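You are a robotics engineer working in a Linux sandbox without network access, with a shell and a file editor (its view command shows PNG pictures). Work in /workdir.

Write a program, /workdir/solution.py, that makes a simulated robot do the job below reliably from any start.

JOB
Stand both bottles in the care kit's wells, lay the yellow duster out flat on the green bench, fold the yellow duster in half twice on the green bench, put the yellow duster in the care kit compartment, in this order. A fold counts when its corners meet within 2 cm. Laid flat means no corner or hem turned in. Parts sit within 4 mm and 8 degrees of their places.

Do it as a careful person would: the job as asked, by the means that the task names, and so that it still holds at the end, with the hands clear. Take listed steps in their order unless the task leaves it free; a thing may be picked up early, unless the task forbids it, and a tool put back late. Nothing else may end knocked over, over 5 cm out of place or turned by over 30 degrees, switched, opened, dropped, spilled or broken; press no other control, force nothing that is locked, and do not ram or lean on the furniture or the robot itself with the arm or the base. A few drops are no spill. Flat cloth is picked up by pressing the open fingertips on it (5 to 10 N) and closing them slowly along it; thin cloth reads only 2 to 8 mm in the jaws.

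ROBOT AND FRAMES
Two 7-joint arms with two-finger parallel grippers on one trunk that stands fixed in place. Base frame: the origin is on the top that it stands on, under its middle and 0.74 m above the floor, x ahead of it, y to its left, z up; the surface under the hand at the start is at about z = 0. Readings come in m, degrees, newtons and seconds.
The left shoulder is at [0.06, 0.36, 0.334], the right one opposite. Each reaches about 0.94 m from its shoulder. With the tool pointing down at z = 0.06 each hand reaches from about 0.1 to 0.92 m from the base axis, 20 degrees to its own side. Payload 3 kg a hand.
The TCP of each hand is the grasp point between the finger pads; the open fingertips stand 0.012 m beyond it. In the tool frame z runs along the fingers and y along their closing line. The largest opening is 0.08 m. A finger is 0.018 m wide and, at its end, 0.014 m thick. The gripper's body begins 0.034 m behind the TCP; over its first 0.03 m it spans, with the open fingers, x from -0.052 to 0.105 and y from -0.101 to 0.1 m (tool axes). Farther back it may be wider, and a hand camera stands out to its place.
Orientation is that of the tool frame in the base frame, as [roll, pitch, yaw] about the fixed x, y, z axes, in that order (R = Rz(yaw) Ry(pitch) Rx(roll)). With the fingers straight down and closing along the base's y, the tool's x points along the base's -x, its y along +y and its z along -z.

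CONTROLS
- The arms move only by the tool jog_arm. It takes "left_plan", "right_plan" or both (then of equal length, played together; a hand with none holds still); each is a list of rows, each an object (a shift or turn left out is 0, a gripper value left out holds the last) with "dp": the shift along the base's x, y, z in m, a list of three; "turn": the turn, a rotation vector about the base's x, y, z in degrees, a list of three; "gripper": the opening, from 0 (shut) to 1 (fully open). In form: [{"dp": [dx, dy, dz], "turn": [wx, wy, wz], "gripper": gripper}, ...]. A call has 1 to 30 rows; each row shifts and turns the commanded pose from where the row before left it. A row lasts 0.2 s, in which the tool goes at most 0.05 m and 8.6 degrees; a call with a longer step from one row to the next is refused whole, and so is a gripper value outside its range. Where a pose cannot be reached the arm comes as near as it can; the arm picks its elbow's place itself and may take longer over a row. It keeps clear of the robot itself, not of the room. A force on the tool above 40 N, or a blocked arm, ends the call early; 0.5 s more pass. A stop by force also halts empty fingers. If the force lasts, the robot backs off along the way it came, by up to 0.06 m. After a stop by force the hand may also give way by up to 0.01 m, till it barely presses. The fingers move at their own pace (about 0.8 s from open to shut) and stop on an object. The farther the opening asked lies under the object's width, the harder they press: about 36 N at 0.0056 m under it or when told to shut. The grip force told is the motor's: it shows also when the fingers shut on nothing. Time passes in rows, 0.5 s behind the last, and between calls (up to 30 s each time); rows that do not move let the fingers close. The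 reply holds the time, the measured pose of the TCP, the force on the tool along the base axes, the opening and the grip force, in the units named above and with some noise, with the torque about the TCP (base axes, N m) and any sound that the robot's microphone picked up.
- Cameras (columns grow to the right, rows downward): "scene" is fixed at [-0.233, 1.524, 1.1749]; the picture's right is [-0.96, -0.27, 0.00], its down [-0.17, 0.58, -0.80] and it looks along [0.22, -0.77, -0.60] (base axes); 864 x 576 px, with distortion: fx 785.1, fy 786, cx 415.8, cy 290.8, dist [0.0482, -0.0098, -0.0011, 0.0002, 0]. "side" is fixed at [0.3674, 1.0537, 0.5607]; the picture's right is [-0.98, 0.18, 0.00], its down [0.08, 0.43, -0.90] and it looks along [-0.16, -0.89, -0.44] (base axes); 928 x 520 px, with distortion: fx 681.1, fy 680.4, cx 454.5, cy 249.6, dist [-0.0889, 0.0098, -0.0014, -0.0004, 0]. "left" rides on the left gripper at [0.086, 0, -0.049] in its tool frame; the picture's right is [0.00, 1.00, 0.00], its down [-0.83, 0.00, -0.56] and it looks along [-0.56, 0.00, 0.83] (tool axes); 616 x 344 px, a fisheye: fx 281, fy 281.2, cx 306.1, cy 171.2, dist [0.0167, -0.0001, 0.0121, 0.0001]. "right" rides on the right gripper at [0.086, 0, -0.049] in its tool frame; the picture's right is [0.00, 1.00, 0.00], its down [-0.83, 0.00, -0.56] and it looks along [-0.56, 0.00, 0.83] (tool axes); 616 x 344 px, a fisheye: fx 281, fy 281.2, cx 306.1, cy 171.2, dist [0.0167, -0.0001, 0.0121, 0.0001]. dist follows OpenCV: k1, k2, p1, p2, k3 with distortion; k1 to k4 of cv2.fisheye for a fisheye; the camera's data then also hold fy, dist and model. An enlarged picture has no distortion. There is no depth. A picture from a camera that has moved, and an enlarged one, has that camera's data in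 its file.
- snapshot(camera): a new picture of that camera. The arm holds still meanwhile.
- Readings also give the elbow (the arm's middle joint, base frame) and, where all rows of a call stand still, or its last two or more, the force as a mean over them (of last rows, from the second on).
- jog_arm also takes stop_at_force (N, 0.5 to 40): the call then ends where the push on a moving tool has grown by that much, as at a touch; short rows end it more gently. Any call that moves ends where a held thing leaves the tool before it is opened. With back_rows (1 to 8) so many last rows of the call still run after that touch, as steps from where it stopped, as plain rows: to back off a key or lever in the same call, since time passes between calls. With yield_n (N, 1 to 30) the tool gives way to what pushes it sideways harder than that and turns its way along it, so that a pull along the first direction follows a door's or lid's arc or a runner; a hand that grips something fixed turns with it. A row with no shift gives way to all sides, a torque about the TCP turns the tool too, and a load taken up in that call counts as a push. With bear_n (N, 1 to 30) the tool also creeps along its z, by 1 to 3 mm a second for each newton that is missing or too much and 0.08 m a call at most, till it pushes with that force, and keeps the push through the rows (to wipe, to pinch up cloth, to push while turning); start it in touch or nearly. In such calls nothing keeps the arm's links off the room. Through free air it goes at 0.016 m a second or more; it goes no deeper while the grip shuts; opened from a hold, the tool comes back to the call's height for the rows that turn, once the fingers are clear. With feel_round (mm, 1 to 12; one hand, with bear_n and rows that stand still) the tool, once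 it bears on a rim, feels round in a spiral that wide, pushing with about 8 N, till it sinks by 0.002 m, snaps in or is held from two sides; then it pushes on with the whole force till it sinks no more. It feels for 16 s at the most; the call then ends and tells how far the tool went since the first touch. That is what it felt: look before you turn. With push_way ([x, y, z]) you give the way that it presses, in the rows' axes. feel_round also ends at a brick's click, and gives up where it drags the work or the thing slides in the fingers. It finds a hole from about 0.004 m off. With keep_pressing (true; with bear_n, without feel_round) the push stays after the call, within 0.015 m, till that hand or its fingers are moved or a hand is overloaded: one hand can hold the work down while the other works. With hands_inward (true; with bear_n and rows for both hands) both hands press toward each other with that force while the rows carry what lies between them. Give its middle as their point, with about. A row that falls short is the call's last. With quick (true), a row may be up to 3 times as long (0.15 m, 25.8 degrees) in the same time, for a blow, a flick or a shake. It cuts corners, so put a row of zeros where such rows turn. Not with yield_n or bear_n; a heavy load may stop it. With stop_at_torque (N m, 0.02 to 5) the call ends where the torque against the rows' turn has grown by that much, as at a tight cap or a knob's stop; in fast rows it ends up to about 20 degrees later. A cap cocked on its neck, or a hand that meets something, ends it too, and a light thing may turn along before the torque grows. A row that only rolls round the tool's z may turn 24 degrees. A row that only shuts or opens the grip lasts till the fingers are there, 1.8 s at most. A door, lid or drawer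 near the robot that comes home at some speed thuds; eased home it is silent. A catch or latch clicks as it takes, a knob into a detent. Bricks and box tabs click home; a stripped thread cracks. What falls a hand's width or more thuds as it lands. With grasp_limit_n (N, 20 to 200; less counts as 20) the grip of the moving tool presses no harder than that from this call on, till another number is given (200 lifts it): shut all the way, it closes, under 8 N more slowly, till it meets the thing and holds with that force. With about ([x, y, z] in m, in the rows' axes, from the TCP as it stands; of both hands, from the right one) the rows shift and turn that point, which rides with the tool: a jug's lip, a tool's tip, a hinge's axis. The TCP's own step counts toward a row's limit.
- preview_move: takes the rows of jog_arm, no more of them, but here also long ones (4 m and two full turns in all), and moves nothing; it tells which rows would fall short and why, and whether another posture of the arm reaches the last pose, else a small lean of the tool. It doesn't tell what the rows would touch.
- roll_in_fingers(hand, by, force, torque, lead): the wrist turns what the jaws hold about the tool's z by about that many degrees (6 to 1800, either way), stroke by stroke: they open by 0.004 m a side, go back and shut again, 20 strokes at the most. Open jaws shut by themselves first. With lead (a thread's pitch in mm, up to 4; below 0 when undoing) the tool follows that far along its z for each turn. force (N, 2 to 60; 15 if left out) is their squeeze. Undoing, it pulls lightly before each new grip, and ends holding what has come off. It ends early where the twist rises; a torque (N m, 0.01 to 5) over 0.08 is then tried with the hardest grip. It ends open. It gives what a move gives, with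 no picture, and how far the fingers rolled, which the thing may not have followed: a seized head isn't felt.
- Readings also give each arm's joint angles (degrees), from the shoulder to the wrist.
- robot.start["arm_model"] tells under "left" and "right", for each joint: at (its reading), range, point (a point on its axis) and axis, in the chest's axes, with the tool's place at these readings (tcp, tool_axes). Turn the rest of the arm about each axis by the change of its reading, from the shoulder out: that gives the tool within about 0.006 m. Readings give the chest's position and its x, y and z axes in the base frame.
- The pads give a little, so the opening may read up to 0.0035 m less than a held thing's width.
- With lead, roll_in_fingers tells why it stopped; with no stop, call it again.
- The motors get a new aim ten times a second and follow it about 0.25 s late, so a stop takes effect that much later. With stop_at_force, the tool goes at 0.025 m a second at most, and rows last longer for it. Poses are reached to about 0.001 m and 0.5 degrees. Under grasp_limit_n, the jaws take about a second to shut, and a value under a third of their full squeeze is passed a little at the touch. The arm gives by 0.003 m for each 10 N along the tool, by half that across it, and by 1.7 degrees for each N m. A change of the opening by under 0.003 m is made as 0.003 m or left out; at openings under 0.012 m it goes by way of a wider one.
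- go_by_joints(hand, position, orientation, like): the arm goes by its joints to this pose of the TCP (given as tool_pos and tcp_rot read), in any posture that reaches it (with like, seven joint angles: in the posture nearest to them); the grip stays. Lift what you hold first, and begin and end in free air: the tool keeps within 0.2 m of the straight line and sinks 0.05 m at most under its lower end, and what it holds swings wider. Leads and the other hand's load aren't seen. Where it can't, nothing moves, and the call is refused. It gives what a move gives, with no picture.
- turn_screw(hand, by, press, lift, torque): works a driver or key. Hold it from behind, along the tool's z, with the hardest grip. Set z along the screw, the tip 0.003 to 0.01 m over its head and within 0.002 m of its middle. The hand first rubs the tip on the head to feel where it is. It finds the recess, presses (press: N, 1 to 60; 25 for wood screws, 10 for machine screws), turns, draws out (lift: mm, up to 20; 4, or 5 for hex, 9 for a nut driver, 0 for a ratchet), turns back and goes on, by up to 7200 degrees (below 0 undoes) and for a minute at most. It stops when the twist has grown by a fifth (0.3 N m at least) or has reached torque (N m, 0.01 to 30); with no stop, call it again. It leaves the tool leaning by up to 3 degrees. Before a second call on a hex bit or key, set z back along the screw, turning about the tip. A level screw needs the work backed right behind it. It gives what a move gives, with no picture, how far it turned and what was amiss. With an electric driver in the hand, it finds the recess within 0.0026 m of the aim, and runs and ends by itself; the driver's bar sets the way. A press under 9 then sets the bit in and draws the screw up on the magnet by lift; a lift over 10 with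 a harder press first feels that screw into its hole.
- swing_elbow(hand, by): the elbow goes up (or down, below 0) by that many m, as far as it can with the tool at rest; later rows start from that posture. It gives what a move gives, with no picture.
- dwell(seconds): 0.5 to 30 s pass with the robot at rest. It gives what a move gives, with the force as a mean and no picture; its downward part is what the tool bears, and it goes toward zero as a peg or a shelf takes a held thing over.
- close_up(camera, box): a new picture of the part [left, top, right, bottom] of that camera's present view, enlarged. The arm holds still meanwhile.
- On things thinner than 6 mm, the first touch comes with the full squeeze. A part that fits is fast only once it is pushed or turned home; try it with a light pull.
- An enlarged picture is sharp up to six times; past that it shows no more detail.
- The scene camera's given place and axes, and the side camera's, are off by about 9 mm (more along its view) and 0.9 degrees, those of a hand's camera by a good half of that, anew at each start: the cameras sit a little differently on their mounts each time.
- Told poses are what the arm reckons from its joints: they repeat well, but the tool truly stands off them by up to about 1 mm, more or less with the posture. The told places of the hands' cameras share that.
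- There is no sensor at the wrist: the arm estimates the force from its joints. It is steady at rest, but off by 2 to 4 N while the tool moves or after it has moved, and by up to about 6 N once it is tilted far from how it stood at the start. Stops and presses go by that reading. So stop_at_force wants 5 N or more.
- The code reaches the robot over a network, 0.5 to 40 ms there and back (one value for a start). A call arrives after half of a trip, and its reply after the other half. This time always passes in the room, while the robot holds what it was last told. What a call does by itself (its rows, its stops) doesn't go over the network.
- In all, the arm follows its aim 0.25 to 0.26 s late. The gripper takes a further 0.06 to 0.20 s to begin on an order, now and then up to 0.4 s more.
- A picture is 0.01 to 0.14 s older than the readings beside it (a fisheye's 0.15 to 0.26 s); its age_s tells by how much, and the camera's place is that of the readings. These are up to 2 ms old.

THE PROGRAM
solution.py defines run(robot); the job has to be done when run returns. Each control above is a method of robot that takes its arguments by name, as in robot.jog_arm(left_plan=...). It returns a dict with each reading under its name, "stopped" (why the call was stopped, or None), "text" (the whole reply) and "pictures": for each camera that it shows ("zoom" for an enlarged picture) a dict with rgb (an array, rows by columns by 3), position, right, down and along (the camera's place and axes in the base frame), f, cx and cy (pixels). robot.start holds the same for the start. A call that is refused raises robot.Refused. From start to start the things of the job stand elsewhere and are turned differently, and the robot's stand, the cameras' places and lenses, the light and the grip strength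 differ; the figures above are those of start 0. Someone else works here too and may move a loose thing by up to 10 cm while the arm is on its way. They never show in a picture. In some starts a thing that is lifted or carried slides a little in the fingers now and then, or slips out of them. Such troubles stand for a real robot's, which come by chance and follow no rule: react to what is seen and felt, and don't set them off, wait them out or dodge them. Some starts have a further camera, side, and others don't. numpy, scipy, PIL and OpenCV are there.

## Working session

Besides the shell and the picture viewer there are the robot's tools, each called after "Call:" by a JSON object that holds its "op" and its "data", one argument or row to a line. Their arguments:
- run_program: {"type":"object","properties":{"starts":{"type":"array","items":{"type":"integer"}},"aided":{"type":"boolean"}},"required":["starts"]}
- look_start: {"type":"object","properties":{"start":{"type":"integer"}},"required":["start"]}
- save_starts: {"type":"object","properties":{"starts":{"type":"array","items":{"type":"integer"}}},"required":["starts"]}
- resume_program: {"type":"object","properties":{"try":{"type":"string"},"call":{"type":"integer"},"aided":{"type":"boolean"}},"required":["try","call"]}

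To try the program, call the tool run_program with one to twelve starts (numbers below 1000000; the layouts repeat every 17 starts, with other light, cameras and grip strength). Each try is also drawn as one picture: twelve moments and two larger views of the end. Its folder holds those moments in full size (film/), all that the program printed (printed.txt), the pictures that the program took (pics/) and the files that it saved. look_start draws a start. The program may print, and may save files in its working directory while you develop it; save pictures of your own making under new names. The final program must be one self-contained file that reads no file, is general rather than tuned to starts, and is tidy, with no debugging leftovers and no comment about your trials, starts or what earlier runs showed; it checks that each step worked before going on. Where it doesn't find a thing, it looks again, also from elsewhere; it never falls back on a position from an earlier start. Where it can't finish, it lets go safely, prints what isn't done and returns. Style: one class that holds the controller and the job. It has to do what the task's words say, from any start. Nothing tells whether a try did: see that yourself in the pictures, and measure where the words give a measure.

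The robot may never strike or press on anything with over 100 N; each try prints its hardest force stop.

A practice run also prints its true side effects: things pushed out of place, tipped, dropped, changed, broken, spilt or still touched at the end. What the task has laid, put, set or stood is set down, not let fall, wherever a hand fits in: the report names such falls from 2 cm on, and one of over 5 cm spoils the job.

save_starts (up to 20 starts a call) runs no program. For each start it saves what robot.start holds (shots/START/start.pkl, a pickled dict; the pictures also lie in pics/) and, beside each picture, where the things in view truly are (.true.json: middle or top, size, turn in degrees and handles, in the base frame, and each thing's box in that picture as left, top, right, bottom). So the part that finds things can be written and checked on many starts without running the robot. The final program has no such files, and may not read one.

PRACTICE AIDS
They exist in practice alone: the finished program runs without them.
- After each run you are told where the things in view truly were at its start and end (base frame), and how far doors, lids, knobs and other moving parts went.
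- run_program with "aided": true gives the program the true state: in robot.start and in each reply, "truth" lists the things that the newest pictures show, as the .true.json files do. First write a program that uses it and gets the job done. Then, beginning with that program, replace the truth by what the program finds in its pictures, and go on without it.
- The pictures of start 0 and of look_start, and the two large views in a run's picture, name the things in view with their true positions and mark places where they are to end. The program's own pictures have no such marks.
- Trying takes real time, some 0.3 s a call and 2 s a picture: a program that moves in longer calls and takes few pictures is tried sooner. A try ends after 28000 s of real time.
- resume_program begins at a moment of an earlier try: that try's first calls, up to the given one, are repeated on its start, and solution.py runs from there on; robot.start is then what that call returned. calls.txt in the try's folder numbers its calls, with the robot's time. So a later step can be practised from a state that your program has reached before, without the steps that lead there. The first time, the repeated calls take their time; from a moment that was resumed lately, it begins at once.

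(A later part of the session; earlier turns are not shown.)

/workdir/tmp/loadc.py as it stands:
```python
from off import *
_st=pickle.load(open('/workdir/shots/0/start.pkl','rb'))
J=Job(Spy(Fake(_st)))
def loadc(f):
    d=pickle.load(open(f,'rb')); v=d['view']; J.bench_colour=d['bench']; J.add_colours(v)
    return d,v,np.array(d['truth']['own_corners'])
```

```bash
cd /workdir; cat src/30_seeing.py; cat dev/e_fallen.py | cut -c1-200 | head -40; cat dev/mkfallen.py | cut -c1-200
```

```text
    # ------------------------------------------------------------------ seeing

    def picture(self, hand, target=None, width=360):
        """An enlarged view, so many pixels of the hand's camera wide, around a point if one is given."""
        camera = self.robot.start['pictures'][hand]
        size = np.array(camera['rgb'].shape[1::-1])
        middle = size * [0.5, 0.39]
        if target is not None:
            pose = self.measured(hand)
            rotation = rotation_of(pose)
            middle = pixels_of(dict(camera, place=pose[:3] + rotation.apply(CAMERA_MOUNT),
                                    axes=rotation.apply(CAMERA_AXES).T), target)
        middle = np.clip(middle, [width / 2, 40], size - [width / 2, 40])
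        half = np.minimum(width / 2, np.minimum(middle, size - middle))
        box = [int(value) for value in (*(middle - half), *(middle + half))]
        view = self.robot.close_up(camera=hand, box=box)['pictures']['zoom']
        view = self.placed(dict(view, hand=hand), self.camera_error[hand])
        self.add_colours(view)
        self.hide_fingers(view)
        return view

    @staticmethod
    def placed(view, error):
        """The view with its camera's place and axes corrected by the mounting error."""
        axes = np.array([view['right'], view['down'], view['along']], float).T
        return dict(view, place=np.array(view['position']) + axes @ error[:3],
                    axes=axes @ Rotation.from_rotvec(error[3:]).as_matrix())

    def add_colours(self, view):
        """Adds log redness, blueness and brightness, each measured against the green bench."""
        red, green, blue = np.moveaxis(np.log(blurred(view['rgb'], 0.8) + 4), 2, 0)
        colours = np.dstack([red - green, blue - green, green])
        lit = colours[::3, ::3].reshape(-1, 3)
        lit = lit[(lit[:, 2] > np.log(35)) & (lit[:, 1] < 0.05)]
        known = self.bench_colour.get(view['hand'])
        limit = np.percentile(lit[:, 0], 5) + 0.12 if known is None else known[0] + 0.12
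        bench = lit[lit[:, 0] < limit]
        if known is None or len(bench) > 3000:
            self.bench_colour[view['hand']] = np.median(bench, axis=0)
        view['red'], view['blue'], view['light'] = np.moveaxis(colours - self.bench_colour[view['hand']], 2, 0)
        view['bench'] = (view['red'] < 0.14) & (np.abs(view['blue']) < 0.17) & (view['light'] > -1.2)
        view['yellow'] = (view['blue'] < -0.33) & (view['red'] > 0.15)
        smooth = blurred(view['rgb'], 0.8) / np.exp(self.bench_colour[view['hand']][2])
        view['smooth'] = np.dstack([smooth, np.ones(smooth.shape[:2])]).astype(np.float32)

    def hide_fingers(self, view):
        """Marks the part of a view that the hand's own fingers may cover."""
        pose = self.measured(view['hand'])
        half = self.state[view['hand'] + '_opening'] / 2
        hidden = np.zeros(view['bench'].shape, np.uint8)
        for side in (-1, 1):
            corners = grid([-0.012, 0.012], side * (half + np.array([-0.002, 0.018])), [-0.04, 0.014])
            corners[:, 1] += side * 0.012 * (corners[:, 2] < 0) * (np.abs(corners[:, 1]) > half + 0.01)
            pixels = pixels_of(view, pose[:3] + rotation_of(pose).apply(corners))
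            cv2.fillConvexPoly(hidden, cv2.convexHull(np.clip(pixels, -5000, 5000).astype(np.int32)), 1)
        view['hidden'] = hidden > 0
        view['smooth'][view['hidden'], 3] = 0

    def calibrate(self, views):
        """Finds how the hand cameras truly sit, so that the bench's grain agrees between views."""
        patch, search = 36, 12
        grains = []
        for view in views:
            grain = top_view(view, blurred(view['light'], 0.8), MAP_ORIGIN, MAP_SHAPE, MAP_CELL)
            bench = top_view(view, view['bench'], MAP_ORIGIN, MAP_SHAPE, MAP_CELL) > 0.99
            bench = cv2.erode(bench.astype(np.uint8), disc(4)).astype(np.float32)
            grain = (grain - blurred(grain * bench, 3.5) / np.maximum(blurred(bench, 3.5), 1e-3)) * bench
            grains.append((np.clip(grain, -0.04, 0.04), cv2.blur(bench, (patch, patch), anchor=(0, 0)) > 0.85))
        matches = []
        for a, b in itertools.combinations(range(len(views)), 2):
            pairs = []
            for row, column in np.argwhere((grains[a][1] & grains[b][1])[::14, ::14]) * 14:
                around = grains[b][0][max(row - search, 0):row + patch + search,
                                      max(column - search, 0):column + patch + search]
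                if around.shape != (patch + 2 * search,) * 2:
                    continue
                scores = cv2.matchTemplate(around, grains[a][0][row:row + patch, column:column + patch],
                                           cv2.TM_CCOEFF_NORMED)
                peak = peak_of(scores)
                if peak is not None and scores.max() > 0.33:
                    middle = np.array([row, column]) + (patch - 1) / 2
                    pairs.append([middle, middle + peak - search])
            if len(pairs) > 3:
                points = np.pad(MAP_ORIGIN + MAP_CELL * np.array(pairs), ((0, 0), (0, 0), (0, 1)))
                matches.append([(views[i], pixels_of(views[i], points[:, k])) for k, i in enumerate((a, b))])
        spread = np.tile([0.003] * 3 + [0.005] * 3, 2)

        def misfit(scaled):
            error = dict(zip(HANDS, (scaled * spread).reshape(2, 6)))
            gaps = [np.subtract(*(on_level(self.placed(view, error[view['hand']]), pixels, 0.0)
                                  for view, pixels in match)).ravel() for match in matches]
            return np.concatenate([*gaps, scaled * 0.001])

        scaled = np.zeros(12)
        for tolerance in (0.004, 0.001):
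            scaled = least_squares(misfit, scaled, loss='cauchy', f_scale=tolerance, diff_step=1e-3).x
        self.camera_error = dict(zip(HANDS, (scaled * spread).reshape(2, 6)))
        return [self.placed(view, self.camera_error[view['hand']]) for view in views]

    def kit_outline(self, cell):
        """The kit and a margin around it, as a polygon on the map in cells of this size."""
        outline = self.on_kit(SQUARE * (KIT_HALF + 0.02))
        return np.rint((outline - MAP_ORIGIN) / cell)[:, ::-1].astype(np.int32)

    def map_bench(self, views):
        """Adds the bench that these views show to the map of free room."""
        for view in views:
            seen = top_view(view, view['bench'], MAP_ORIGIN, MAP_SHAPE, MAP_CELL) > 0.5
            self.free |= cv2.morphologyEx(seen.astype(np.uint8), cv2.MORPH_OPEN, disc(3))
        for place, _ in self.bottles.values():
            cv2.circle(self.free, np.rint((place - MAP_ORIGIN) / MAP_CELL)[::-1].astype(int).tolist(), 25, 1, -1)
        self.free |= cv2.dilate(max((self.cloth_mask(view, MAP_CELL) for view in views), key=np.sum), disc(3))
        _, parts, stats, _ = cv2.connectedComponentsWithStats(self.free)
        bench = parts == 1 + np.argmax(stats[1:, cv2.CC_STAT_AREA])
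        self.walls = (MAP_ORIGIN[0] + MAP_CELL * np.flatnonzero(bench.sum(axis=1) > 40)[-1] - 0.008,
                      MAP_ORIGIN[1] + MAP_CELL * np.flatnonzero(bench.sum(axis=0) > 40)[0] + 0.008)
        free = (bench & ~self.overhang).astype(np.uint8)
        if self.kit is not None:
            cv2.fillPoly(free, [self.kit_outline(MAP_CELL)], 1)
        free = cv2.morphologyEx(free, cv2.MORPH_CLOSE, disc(4))
        self.room = cv2.distanceTransform(free, cv2.DIST_L2, 5) * MAP_CELL

    def map_overhangs(self, views):
        """Marks the brush's red handle, which juts out over bench that is seen to be free."""
        votes = sum(top_view(view, view['red'] > 0.66, MAP_ORIGIN, MAP_SHAPE, MAP_CELL, HANDLE_HEIGHT) for view in views)
        votes[:round((self.walls[0] - 0.13 - MAP_ORIGIN[0]) / MAP_CELL)] = 0
        self.overhang = cv2.dilate((votes > 2.5).astype(np.uint8), disc(2)) > 0

    def cloth_mask(self, view, cell):
        """The duster's silhouette on the map, in cells of this size."""
        shape = np.rint(np.array(MAP_SHAPE) * MAP_CELL / cell).astype(int)
        yellow = top_view(view, view['yellow'], MAP_ORIGIN, shape, cell, 0.002) > 0.5
        bench = top_view(view, view['bench'], MAP_ORIGIN, shape, cell, 0.002) > 0.5
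        if self.kit is not None:
            bench = cv2.fillPoly(bench.astype(np.uint8), [self.kit_outline(cell)], 1)
        count, parts, stats, _ = cv2.connectedComponentsWithStats(yellow.astype(np.uint8))
        mask = np.zeros(shape, np.uint8)
        for part in 1 + np.argsort(-stats[1:, cv2.CC_STAT_AREA])[:min(count - 1, 4)]:
            piece = (parts == part).astype(np.uint8)
            rim = cv2.dilate(piece, disc(round(0.01 / cell))) > cv2.dilate(piece, disc(round(0.004 / cell)))
            if piece.sum() * cell ** 2 > 0.004 and bench[rim].mean() > 0.4:
                outlines, _ = cv2.findContours(piece, cv2.RETR_EXTERNAL, cv2.CHAIN_APPROX_NONE)
                return cv2.drawContours(mask, outlines, -1, 1, -1)
        return mask

    def find_kit(self, views):
        """The kit's (x, y, yaw) from its colours and then its edges, or None; once known, it is sought nearby."""
        cell, shape = 2 * MAP_CELL, np.array(MAP_SHAPE) // 2
        body, floor = np.zeros((2, *shape), np.float32)
        for view in views:
            red = (view['red'] > 0.6) & (view['blue'] > -0.02) & ~view['hidden']
            wood = (view['red'] > 0.28) & (view['light'] < 0.3) & ~view['yellow'] & ~view['hidden']
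            levels = [top_view(view, 1.0 * (red | wood) - view['bench'], MAP_ORIGIN, shape, cell, z) for z in (0, KIT_TOP)]
            body += np.min(levels, axis=0)
            floor += top_view(view, red, MAP_ORIGIN, shape, cell, KIT_TOP / 2)
        places = MAP_ORIGIN + cell * grid(*map(np.arange, shape)).reshape(*shape, 2)
        offsets = cell * grid(*[np.arange(-50, 51)] * 2).reshape(101, 101, 2)
        yaws, away = np.arange(0.0, 360, 3), np.zeros(shape)
        if self.kit is not None:
            yaws, away = self.kit[2] + np.arange(-39.0, 40, 3), np.linalg.norm(places - self.kit[:2], axis=2)
        found = []
        for yaw in yaws:
            local = turned(offsets, -yaw)
            outside = (np.abs(local) - KIT_HALF).max(axis=2)
            inside = np.all(np.abs(local - COMPARTMENT_MIDDLE) < COMPARTMENT_HALF, axis=2)
            kernels = (2.0 * (outside < 0) - (outside < 0.03), 2.0 * inside - (outside < 0))
            scores = sum(cv2.filter2D(np.clip(image, -1, 1), -1, kernel) for image, kernel in zip((body, floor), kernels))
            scores = scores * cell ** 2 - 0.01 * away - (away > 0.15)
            found.append((scores.max(), *places.reshape(-1, 2)[np.argmax(scores)], wrapped(yaw)))
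        score, *kit = max(found)
        if score < (0.06 if self.kit is None else 0.008):
            return None
        views = sorted(views, key=lambda view: np.linalg.norm(view['place'][:2] - kit[:2]))[:4]
        fits = [self.fit_kit(views, np.array(kit), 0.003)]
        if self.kit is not None and np.linalg.norm(self.kit[:2] - kit[:2]) < 0.02:
            edges, strength = self.fit_kit(views, self.kit, 0.001)
            fits.append((edges, 1.15 * strength))
        log('   kit score', score, np.array(kit), fits)
        return max(fits, key=lambda fit: fit[1])[0]

    def follow_kit(self, views):
        """Updates where the kit and the bottles in it stand. Returns whether it was seen."""
        kit = self.find_kit(views)
        if kit is not None:
            self.kit = kit
            self.bottles.update({name: (self.on_kit(BOTTLES[name]['well']), floor)
                                 for name, (_, floor) in self.bottles.items() if floor})
        return kit is not None

    @staticmethod
    def fit_kit(views, start, step):
        """Moves the kit's model onto the edges in these views."""
        ring = np.array([heading(angle) for angle in range(0, 360, 15)])
        outlines = []
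        for view in views:
            camera = turned(view['place'][:2] - start[:2], -start[2])
            points = [raised(bottle['well'] + ring * (bottle['radius'] + 0.001), KIT_TOP) for bottle in BOTTLES.values()]
            normals = [ring, ring]
            for normal in np.array([[1, 0], [0, 1], [-1, 0], [0, -1]]):
                line = (normal + np.outer(np.linspace(-0.9, 0.9, 16), across(normal))) * KIT_HALF
                points.append(raised(line, KIT_TOP if camera @ normal < np.abs(normal) @ KIT_HALF else 0.0))
                normals.append(np.tile(normal, (16, 1)))
            outlines.append((np.concatenate(points), raised(turned(np.concatenate(normals), start[2]), 0.0)))

        def score(candidates, gap):
            total = 0
            for view, (points, normals) in zip(views, outlines):
                places = np.array([kit[:2] + turned(points[:, :2], kit[2]) for kit in candidates])
                total = total + edge_strength(view, raised(places, points[:, 2]), normals, gap)
            return total / len(views)

        return climbed(score, start, (step, step, step * 400))

    @staticmethod
    def bottle_likeness(view, bottle, places, floor):
        """How well (0 to 1) the colours in a view fit this bottle standing at each place."""
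        neutral = (view['red'] > 0.05) & (view['red'] < 0.45) & (view['blue'] > -0.12) & ~view['hidden']
        toward = view['place'][:2] - places
        toward /= np.linalg.norm(toward, axis=1, keepdims=True) + 1e-9

        def mean_of(image, radius, z, angles):
            points = np.stack([places + radius * turned(toward, angle) for angle in angles], axis=1)
            return sampled(view, image.astype(np.float32), raised(points, floor + z)).mean(axis=1)

        cap = (0.006, bottle['height'] - 0.002, range(0, 360, 60))
        shoulder = (0.7 * bottle['radius'] + 0.3 * CAP_RADIUS, bottle['height'] - CAP_HEIGHT - 0.7 * SHOULDER_HEIGHT,
                    range(-75, 76, 30))
        likeness = mean_of(neutral, *cap) * mean_of(neutral if bottle['white'] else view['yellow'], *shoulder)
        cap_light = mean_of(view['light'], *cap)
        if not bottle['white']:
            return likeness * (cap_light < 0.4)
        return (likeness * mean_of(view['light'] > 0.15, *shoulder)
                * np.clip((mean_of(view['light'], *shoulder) - cap_light) / 0.4, 0, 1))

    def find_bottle(self, views, name, near=None, floor=0.0):
        """Where this bottle stands, or None; near limits the search to the reach of a nudge."""
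        bottle = BOTTLES[name]
        if near is None:
            places = grid(np.arange(0.1, self.walls[0], 0.003), np.arange(self.walls[1], 0.15, 0.003))
        else:
            places = near + grid(*[np.arange(-0.13, 0.13, 0.002)] * 2)
        likeness = np.array([self.bottle_likeness(view, bottle, places, floor) for view in views])
        best = np.argmax(likeness.sum(axis=0))
        witnesses = [view for view, like in zip(views, likeness[:, best]) if like > 0.5]
        if len(witnesses) < min(2, len(views)):
            return None
        fits = [self.fit_bottle(witnesses, bottle, places[best], floor)]
        if near is not None and np.linalg.norm(places[best] - near) < 0.025:
            place, strength = self.fit_bottle(witnesses, bottle, near, floor)
            fits.append((place, 1.15 * strength))
        log('   bottle fits', near, fits)
        return max(fits, key=lambda fit: fit[1])[0]

    @staticmethod
    def find_fallen(view, name, near):
        """Where this bottle's waist is and where its cap points, if it seems to lie near a point; else None."""
        bottle, count = BOTTLES[name], 200
        origin = near - np.full(2, count * MAP_CELL / 2)
        colour = (view['red'] > 0.05) & (view['light'] > 0.15) & ~view['yellow'] if bottle['white'] else view['yellow']
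        body, label = (top_view(view, image & ~view['hidden'], origin, (count, count), MAP_CELL, bottle['radius'])
                       for image in (colour, (view['blue'] > 0.2) & (view['red'] < 0.45)))
        offsets, found = MAP_CELL * grid(*[np.arange(-45, 46)] * 2).reshape(91, 91, 2), []
        for angle in range(-180, 180, 3):
            along, aside = np.moveaxis(turned(offsets, -angle) + [bottle['waist'], 0], 2, 0)
            scores = 1.0
            for image, low, high in ((body, 0, bottle['label'][0]), (label, *bottle['label']),
                                     (body, bottle['label'][1], bottle['height'] - CAP_HEIGHT - 0.003)):
                outside = np.maximum(np.abs(aside) - bottle['radius'], np.maximum(low - along, along - high))
                kernel = (2.0 * (outside < 0) - (outside < 0.005)) / np.sum(outside < 0)
                scores = scores * np.maximum(cv2.filter2D(image, -1, kernel), 0)
            found.append((scores.max(), np.unravel_index(np.argmax(scores), scores.shape), angle))
        score, cell, angle = max(found)
        log('RES fallen', round(score, 3), origin + MAP_CELL * np.array(cell), angle)
        return (origin + MAP_CELL * np.array(cell), angle) if score > 0.15 else None

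    @staticmethod
    def fit_bottle(views, bottle, start, floor):
        """Moves a standing bottle's model onto the edges in these views."""
        outlines = []
        top, radius = bottle['height'], bottle['radius']
        for view in views:
            toward = view['place'][:2] - start
            points, normals = [], []
            for size, low, high in ((radius, 0.03, top - CAP_HEIGHT - SHOULDER_HEIGHT), (CAP_RADIUS, top - CAP_HEIGHT, top)):
                tangent = np.degrees(np.arccos(min(size / np.linalg.norm(toward), 1)))
                for side, z in itertools.product((-1, 1), np.linspace(low, high, 10)):
                    normals.append(heading(bearing(toward) + side * tangent))
                    points.append([*(size * normals[-1]), floor + z])
            for size, z, facing in ((CAP_RADIUS, top - 0.0005, 180), (CAP_RADIUS, top - CAP_HEIGHT, 0),
                                    (radius, bottle['label'][1], 0)):
                for angle in np.linspace(-70, 70, 14):
                    normals.append(heading(bearing(toward) + facing + angle))
                    points.append([*(size * normals[-1]), floor + z])
            outlines.append((np.array(points), raised(normals, 0.0)))

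        def score(candidates, gap):
            return np.mean([edge_strength(view, raised(candidates, 0.0)[:, None] + points, normals, gap)
                            for view, (points, normals) in zip(views, outlines)], axis=0)

        return climbed(score, start, (0.0015, 0.0015))

    def survey(self):
        """Looks over the bench from several poses with both hands, calibrates, and finds the things."""
        views = []
        for shift in ((0, 0, 0), (-0.04, 0.06, 0.03)):
            for *place, yaw, pitch, roll in SURVEY:
                x, y, z = np.add(place, shift)
                self.move({hand: pose_of((x, side * y), z, side * yaw, pitch, side * roll) for hand, side in SIDE.items()},
                          {'rows': 1})
                views += [self.picture(hand) for hand in HANDS]
            views = self.calibrate(views)
            self.map_bench(views)
            self.map_overhangs(views)
            self.kit = self.find_kit(views)
            if self.kit is not None:
                break
        else:
            raise Trouble('the care kit is not to be seen')
        for name in BOTTLES:
            place = self.find_bottle(views, name)
            if place is not None:
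                self.bottles[name] = (place, 0.0)
        self.map_bench(views)

    def look_at(self, hand, target, distance=0.3, yaw=None, width=300, slant=0):
        """Takes a picture of a point from about that far, from a pose that is free and close by.

        The camera looks down, or slants by so many degrees toward the heading of its yaw.
        """
        options = grid(np.arange(-180, 181, 15), np.array([5, 15, 26, 36, 46]) - slant, [-20, 0, 20], [distance, distance * 1.12])
        poses = np.column_stack([np.zeros((len(options), 3)), options[:, :3], np.full(len(options), FULL_OPENING)])
        sight = np.array([-np.sin(np.radians(28)), 0, np.cos(np.radians(28))])
        poses[:, :3] = target - rotation_of(poses).apply(CAMERA_MOUNT + options[:, 3:] * sight)
        aside = {OTHER[hand]: self.resting(OTHER[hand])}
        cost = (np.abs(poses[:, 3] - (self.aim[hand][3] if yaw is None else yaw)) / (90 if yaw is None else 30)
                + np.hypot(poses[:, 4] + slant - 26, poses[:, 5]) / 20 + options[:, 3] / distance
                + 300 * np.maximum(0.012 - self.pair_margins({hand: poses, **aside}), 0))
        self.travel({hand: poses[np.argmin(cost)]})
        return self.picture(hand, target, width)

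    def check_kit(self):
        """Looks at the kit again, since it may have been moved; from elsewhere too, if it isn't seen."""
        views = []
        for yaw, distance in ((None, 0.4), (45, 0.46), (-45, 0.46)):
            views.append(self.look_at(RIGHT, raised(self.kit[:2], KIT_TOP), distance, yaw, 340))
            if self.follow_kit(views):
                return self.map_bench(views)
        raise Trouble('the care kit is not to be seen')

def run(robot):
    from numpy import array
    spy = Spy(robot)
    spy.start = dict(robot.start, pictures={h: dict(c, rgb=np.zeros(c['rgb'], np.uint8)) for h, c in {'left': {'position': array([0.5763, 0.1052, 0.2954]), 'right': array([6.0e-04, 1.0e+00, 1.7e-03]),
    j = Job(spy)
    j.move({h: changed(j.aim[h], z=0.3) for h in HANDS})
    cv2.circle(j.free, np.rint((np.array([0.62, -0.469]) - MAP_ORIGIN) / MAP_CELL)[::-1].astype(int).tolist(), 36, 1, -1)
    j.survey()
    name = [n for n in BOTTLES if 'oil' in n][0]
    log('RES', j.bottles); j.bottles.pop(name, None)
    if name.startswith('white'): j.bottles['yellow oil bottle'] = (j.on_kit(BOTTLES['yellow oil bottle']['well']), KIT_FLOOR)
    j.look_for_bottle(name, np.array([0.62 - 0.05, -0.469 + 0.02]))
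    j.stow_bottle(name)
import sys,pickle
sid,name,x,y=int(sys.argv[1]),sys.argv[2],float(sys.argv[3]),float(sys.argv[4])
st=pickle.load(open(f'/workdir/shots/{sid}/start.pkl','rb'))
cams={h:{k:(v if k!='rgb' else v.shape) for k,v in st['pictures'][h].items()} for h in ('left','right')}
open('/workdir/dev/e_fallen.py','w').write(f'''
def run(robot):
    from numpy import array
    spy = Spy(robot)
    spy.start = dict(robot.start, pictures={{h: dict(c, rgb=np.zeros(c['rgb'], np.uint8)) for h, c in {cams!r}.items()}}, arm_model={st['arm_model']!r})
    j = Job(spy)
    j.move({{h: changed(j.aim[h], z=0.3) for h in HANDS}})
    cv2.circle(j.free, np.rint((np.array([{x}, {y}]) - MAP_ORIGIN) / MAP_CELL)[::-1].astype(int).tolist(), 36, 1, -1)
    j.survey()
    name = [n for n in BOTTLES if {name!r} in n][0]
    log('RES', j.bottles); j.bottles.pop(name, None)
    if name.startswith('white'): j.bottles['yellow oil bottle'] = (j.on_kit(BOTTLES['yellow oil bottle']['well']), KIT_FLOOR)
    j.look_for_bottle(name, np.array([{x} - 0.05, {y} + 0.02]))
    j.stow_bottle(name)
''')
```

```bash
cd /workdir; ls -d runs/09*; ls runs/092*/ | head -30; grep -a -E "RES|option" runs/092*/log.txt | cut -c1-220 | head -20; cat dev/debug.py | cut -c1-220; cat tmp/fallen.py | head -30 | cut -c1-200
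```

```text
runs/090_start340
runs/090_start341
runs/090_start342
runs/090_start343
runs/090_start344
runs/090_start346
runs/090_start347
runs/090_start350
runs/090_start352
runs/090_start353
runs/090_start354
runs/090_start355
runs/092_start209
calls.txt
film
film.png
log.txt
pics
printed.txt
solution.py
RES {'yellow oil bottle': (array([0.369, 0.142]), 0.0), 'white polish bottle': (array([ 0.496, -0.242]), 0.0)}
RES fallen 0.373 [ 0.638 -0.467] 0
RES fallen 0.406 [ 0.64  -0.469] 0
  option 32.2 244 {'right': array([ 0.64 , -0.469,  0.016,  0.   ,  0.   ,  0.   ,  0.05 ])}
RES fallen 0.37 [ 0.638 -0.469] 0
RES fallen 0.408 [ 0.64  -0.467] 3
  option 32.0 236 {'right': array([ 0.64 , -0.467,  0.016,  3.   ,  0.   ,  0.   ,  0.05 ])}
RES fallen 0.376 [ 0.636 -0.467] 0
RES fallen 0.385 [ 0.64  -0.469] 0
  option 32.2 244 {'right': array([ 0.64 , -0.469,  0.016,  0.   ,  0.   ,  0.   ,  0.05 ])}
RES fallen 0.381 [ 0.638 -0.467] 0
RES fallen 0.401 [ 0.64  -0.467] 0
  option 32.2 244 {'right': array([ 0.64 , -0.467,  0.016,  0.   ,  0.   ,  0.   ,  0.05 ])}
RES fallen 0.375 [ 0.636 -0.469] 0
RES fallen 0.398 [ 0.64  -0.469] 0
  option 32.2 244 {'right': array([ 0.64 , -0.469,  0.016,  0.   ,  0.   ,  0.   ,  0.05 ])}
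RES fallen 0.37 [ 0.638 -0.469] 0
RES fallen 0.406 [ 0.64  -0.467] 3
  option 32.0 236 {'right': array([ 0.64 , -0.467,  0.016,  3.   ,  0.   ,  0.   ,  0.05 ])}
RES fallen 0.383 [ 0.638 -0.467] 0


# ======================= development only =======================
import time, pickle
np.set_printoptions(precision=3, suppress=True, linewidth=220)
LOG = open('log.txt', 'w')
def log(*a):
    print(*a, file=LOG, flush=True)

class TimeUp(Exception): pass
class Spy:
    def __init__(self, robot):
        self.last = 0; self.r = robot; self.start = robot.start; self.Refused = robot.Refused
        self.t0 = time.time(); self.n = 0; self.truth = {}; self.note(robot.start)
        self.id = STARTS.get(tuple(robot.start['left_tool_pos']), int(robot.start['left_tool_pos'][0] * 1e4) % 100 + 100)
    def note(self, s):
        for t in s.get('truth') or []:
            was = self.truth.get(t['name'])
            if was and any(k in t['name'] for k in ('kit', 'bottle', 'brush', ' tin')) and 'centre' in t and np.linalg.norm(np.subtract(t['centre'], was['centre'])) > 0.003:
                log('RES MOVED', t['name'], was['centre'], t['centre'], t.get('tilt'))
            self.truth[t['name']] = t
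            if t['name'] == 'yellow duster' and t['own_corners'] != getattr(self, 'last', 0) and s.get('pictures'):
                self.last = t['own_corners']
                C = np.array(t['own_corners'])
                log('   truth', t['own_corners'], 'open', t['lies_open'], 'top', t['top_z'], 'sides', np.linalg.norm(C - np.roll(C, -1, 0), axis=1))
    def __getattr__(self, name):
        f = getattr(self.r, name)
        def call(**kw):
            s = f(**kw); self.n += 1
            head = f"  #{self.n} {name} rt={time.time()-self.t0:.0f} t={s.get('clock')}"
            if name == 'jog_arm':
                extra = [l for l in s['text'].split('\n') if not l.startswith(('clock', 'left_', 'right_', 'chest', 'left joints', 'right joints', 'stop'))]
                for h in HANDS:
                    if h + '_plan' in kw:
                        head += f" | {h[0]}{len(kw[h+'_plan'])} {s[h+'_tool_pos']} F={s[h+'_wrist_force']} o={s[h+'_opening']} g={s[h+'_finger_force']}"
                if s['stopped'] or extra: head += f"\n  !! {s['stopped']} {extra} q={s['left_joint angles']} {s['right_joint angles']}"
            log(head); self.note(s)
            return s
        return call

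LIMIT = 1700
import sys
_see = Job.see_duster
def see_duster(self):
    self.duster = _see(self)
    return self.duster
Job.see_duster = see_duster
NAMES = dict(hang_out='hang', spread='hem', tug='tug', turn_out='wipe', fold_once='fold1', fold_again='fold2', slide='slide', draw_in='drag')
def note(self, poses=None, cost=0, what=None):
    if sys._getframe(2).f_code.co_name == 'stand_up': return
    duster = self.duster
    frame = sys._getframe()
    while what is None:
        frame = frame.f_back; what = NAMES.get(frame.f_code.co_name)
        if what == 'hem' and frame.f_locals['inward'] is None: what = 'tips'
        if what == 'hem' and frame.f_back.f_code.co_name == 'unfold': what = 'unfold'
    self.count = getattr(self, 'count', 0) + 1
    if what in ('F1', 'F2', 'WAY', 'IN') and 'yellow duster' in self.robot.truth:
        C = np.array(self.robot.truth['yellow duster']['own_corners']); D = np.linalg.norm(C[:, None] - C, axis=2) * 1000
        log('RES RESULT', what, np.round([D[0, 1], D[2, 3], D[1, 2], D[3, 0], D[0, 2], D[1, 3]]))
    v = duster['view']; mid = duster['middle']; cell = 0.001; o = mid - 0.24
    im = np.clip(top_view(v, v['rgb'], o, (480, 480), cell, 0.002), 0, 255).astype(np.uint8)[..., ::-1].copy()
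    px = lambda p: tuple(int(round(t)) for t in ((np.asarray(p)[:2] - o) / cell)[::-1])
    T = self.robot.truth.get('yellow duster')
    if T:
        for c in T['own_corners']: cv2.circle(im, px(c), 5, (0, 0, 255), 1, cv2.LINE_AA)
    for h, p in (poses or {}).items():
        u = heading(p[3] + 90) * p[6] / 2
        cv2.line(im, px(p[:2] - u), px(p[:2] + u), (255, 0, 0) if h == LEFT else (255, 0, 255), 2, cv2.LINE_AA)
    cv2.putText(im, f"{self.robot.id}.{self.count} {what} a={duster['area']:.2f} T={T['lies_open'] if T else '-'}", (3, 470), 0, 0.8, (255, 255, 255), 2, cv2.LINE_AA)
    cv2.imwrite(f'n{self.count:02d}.jpg', im)
    log('RES note', self.count, what, round(cost, 1), round(duster['area'], 3), T['lies_open'] if T else '', 'call', self.robot.n, 'rt', round(time.time() - self.robot.t0))
    keep = {k: v[k] for k in v if k not in ('red', 'blue', 'light', 'bench', 'yellow', 'smooth', 'shading')}
    pickle.dump(dict(view=keep, truth=T, kit=self.kit, bottles=self.bottles, walls=self.walls, room=None if self.room is None else self.room.astype(np.float16), err=self.camera_error, bench=self.bench_colour, aim=self.ai
Job.note = note

def note_close(self, v, point, duster, tag='a'):
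    self.closes = getattr(self, 'closes', 0) + 1
    keep = {k: v[k] for k in v if k not in ('red', 'blue', 'light', 'bench', 'yellow', 'smooth', 'shading')}
    kind = 'F1' if duster['size'][1] > 0.25 else 'F2'
    pickle.dump(dict(view=keep, truth=self.robot.truth.get('yellow duster'), point=point, frame=duster['frame'], bench=self.bench_colour), open(f'c{self.count:02d}_{kind}{tag}{self.closes}.pkl', 'wb'))
Job.note_close = note_close
from loadc import *
import json
from PIL import Image
solution.log=lambda *a:print('   ',*a)
def view(f):
    m=json.load(open(f.replace('.png','.json'))); v=dict(m,rgb=np.array(Image.open(f).convert('RGB')),hand='right'); v=Job.placed(v,np.zeros(6)); J.bench_colour={}; J.add_colours(v); v['hidden']=np.ze
for f in sys.argv[1:]:
    v=view(f); near=on_level(v,[[v['rgb'].shape[1]/2,v['rgb'].shape[0]/2]],0.05)[0]; print(f[-30:],np.round(v['place'],2)); t=time.time()
    for n in BOTTLES: J.find_fallen(v,n,near)
print(time.time()-t)
```

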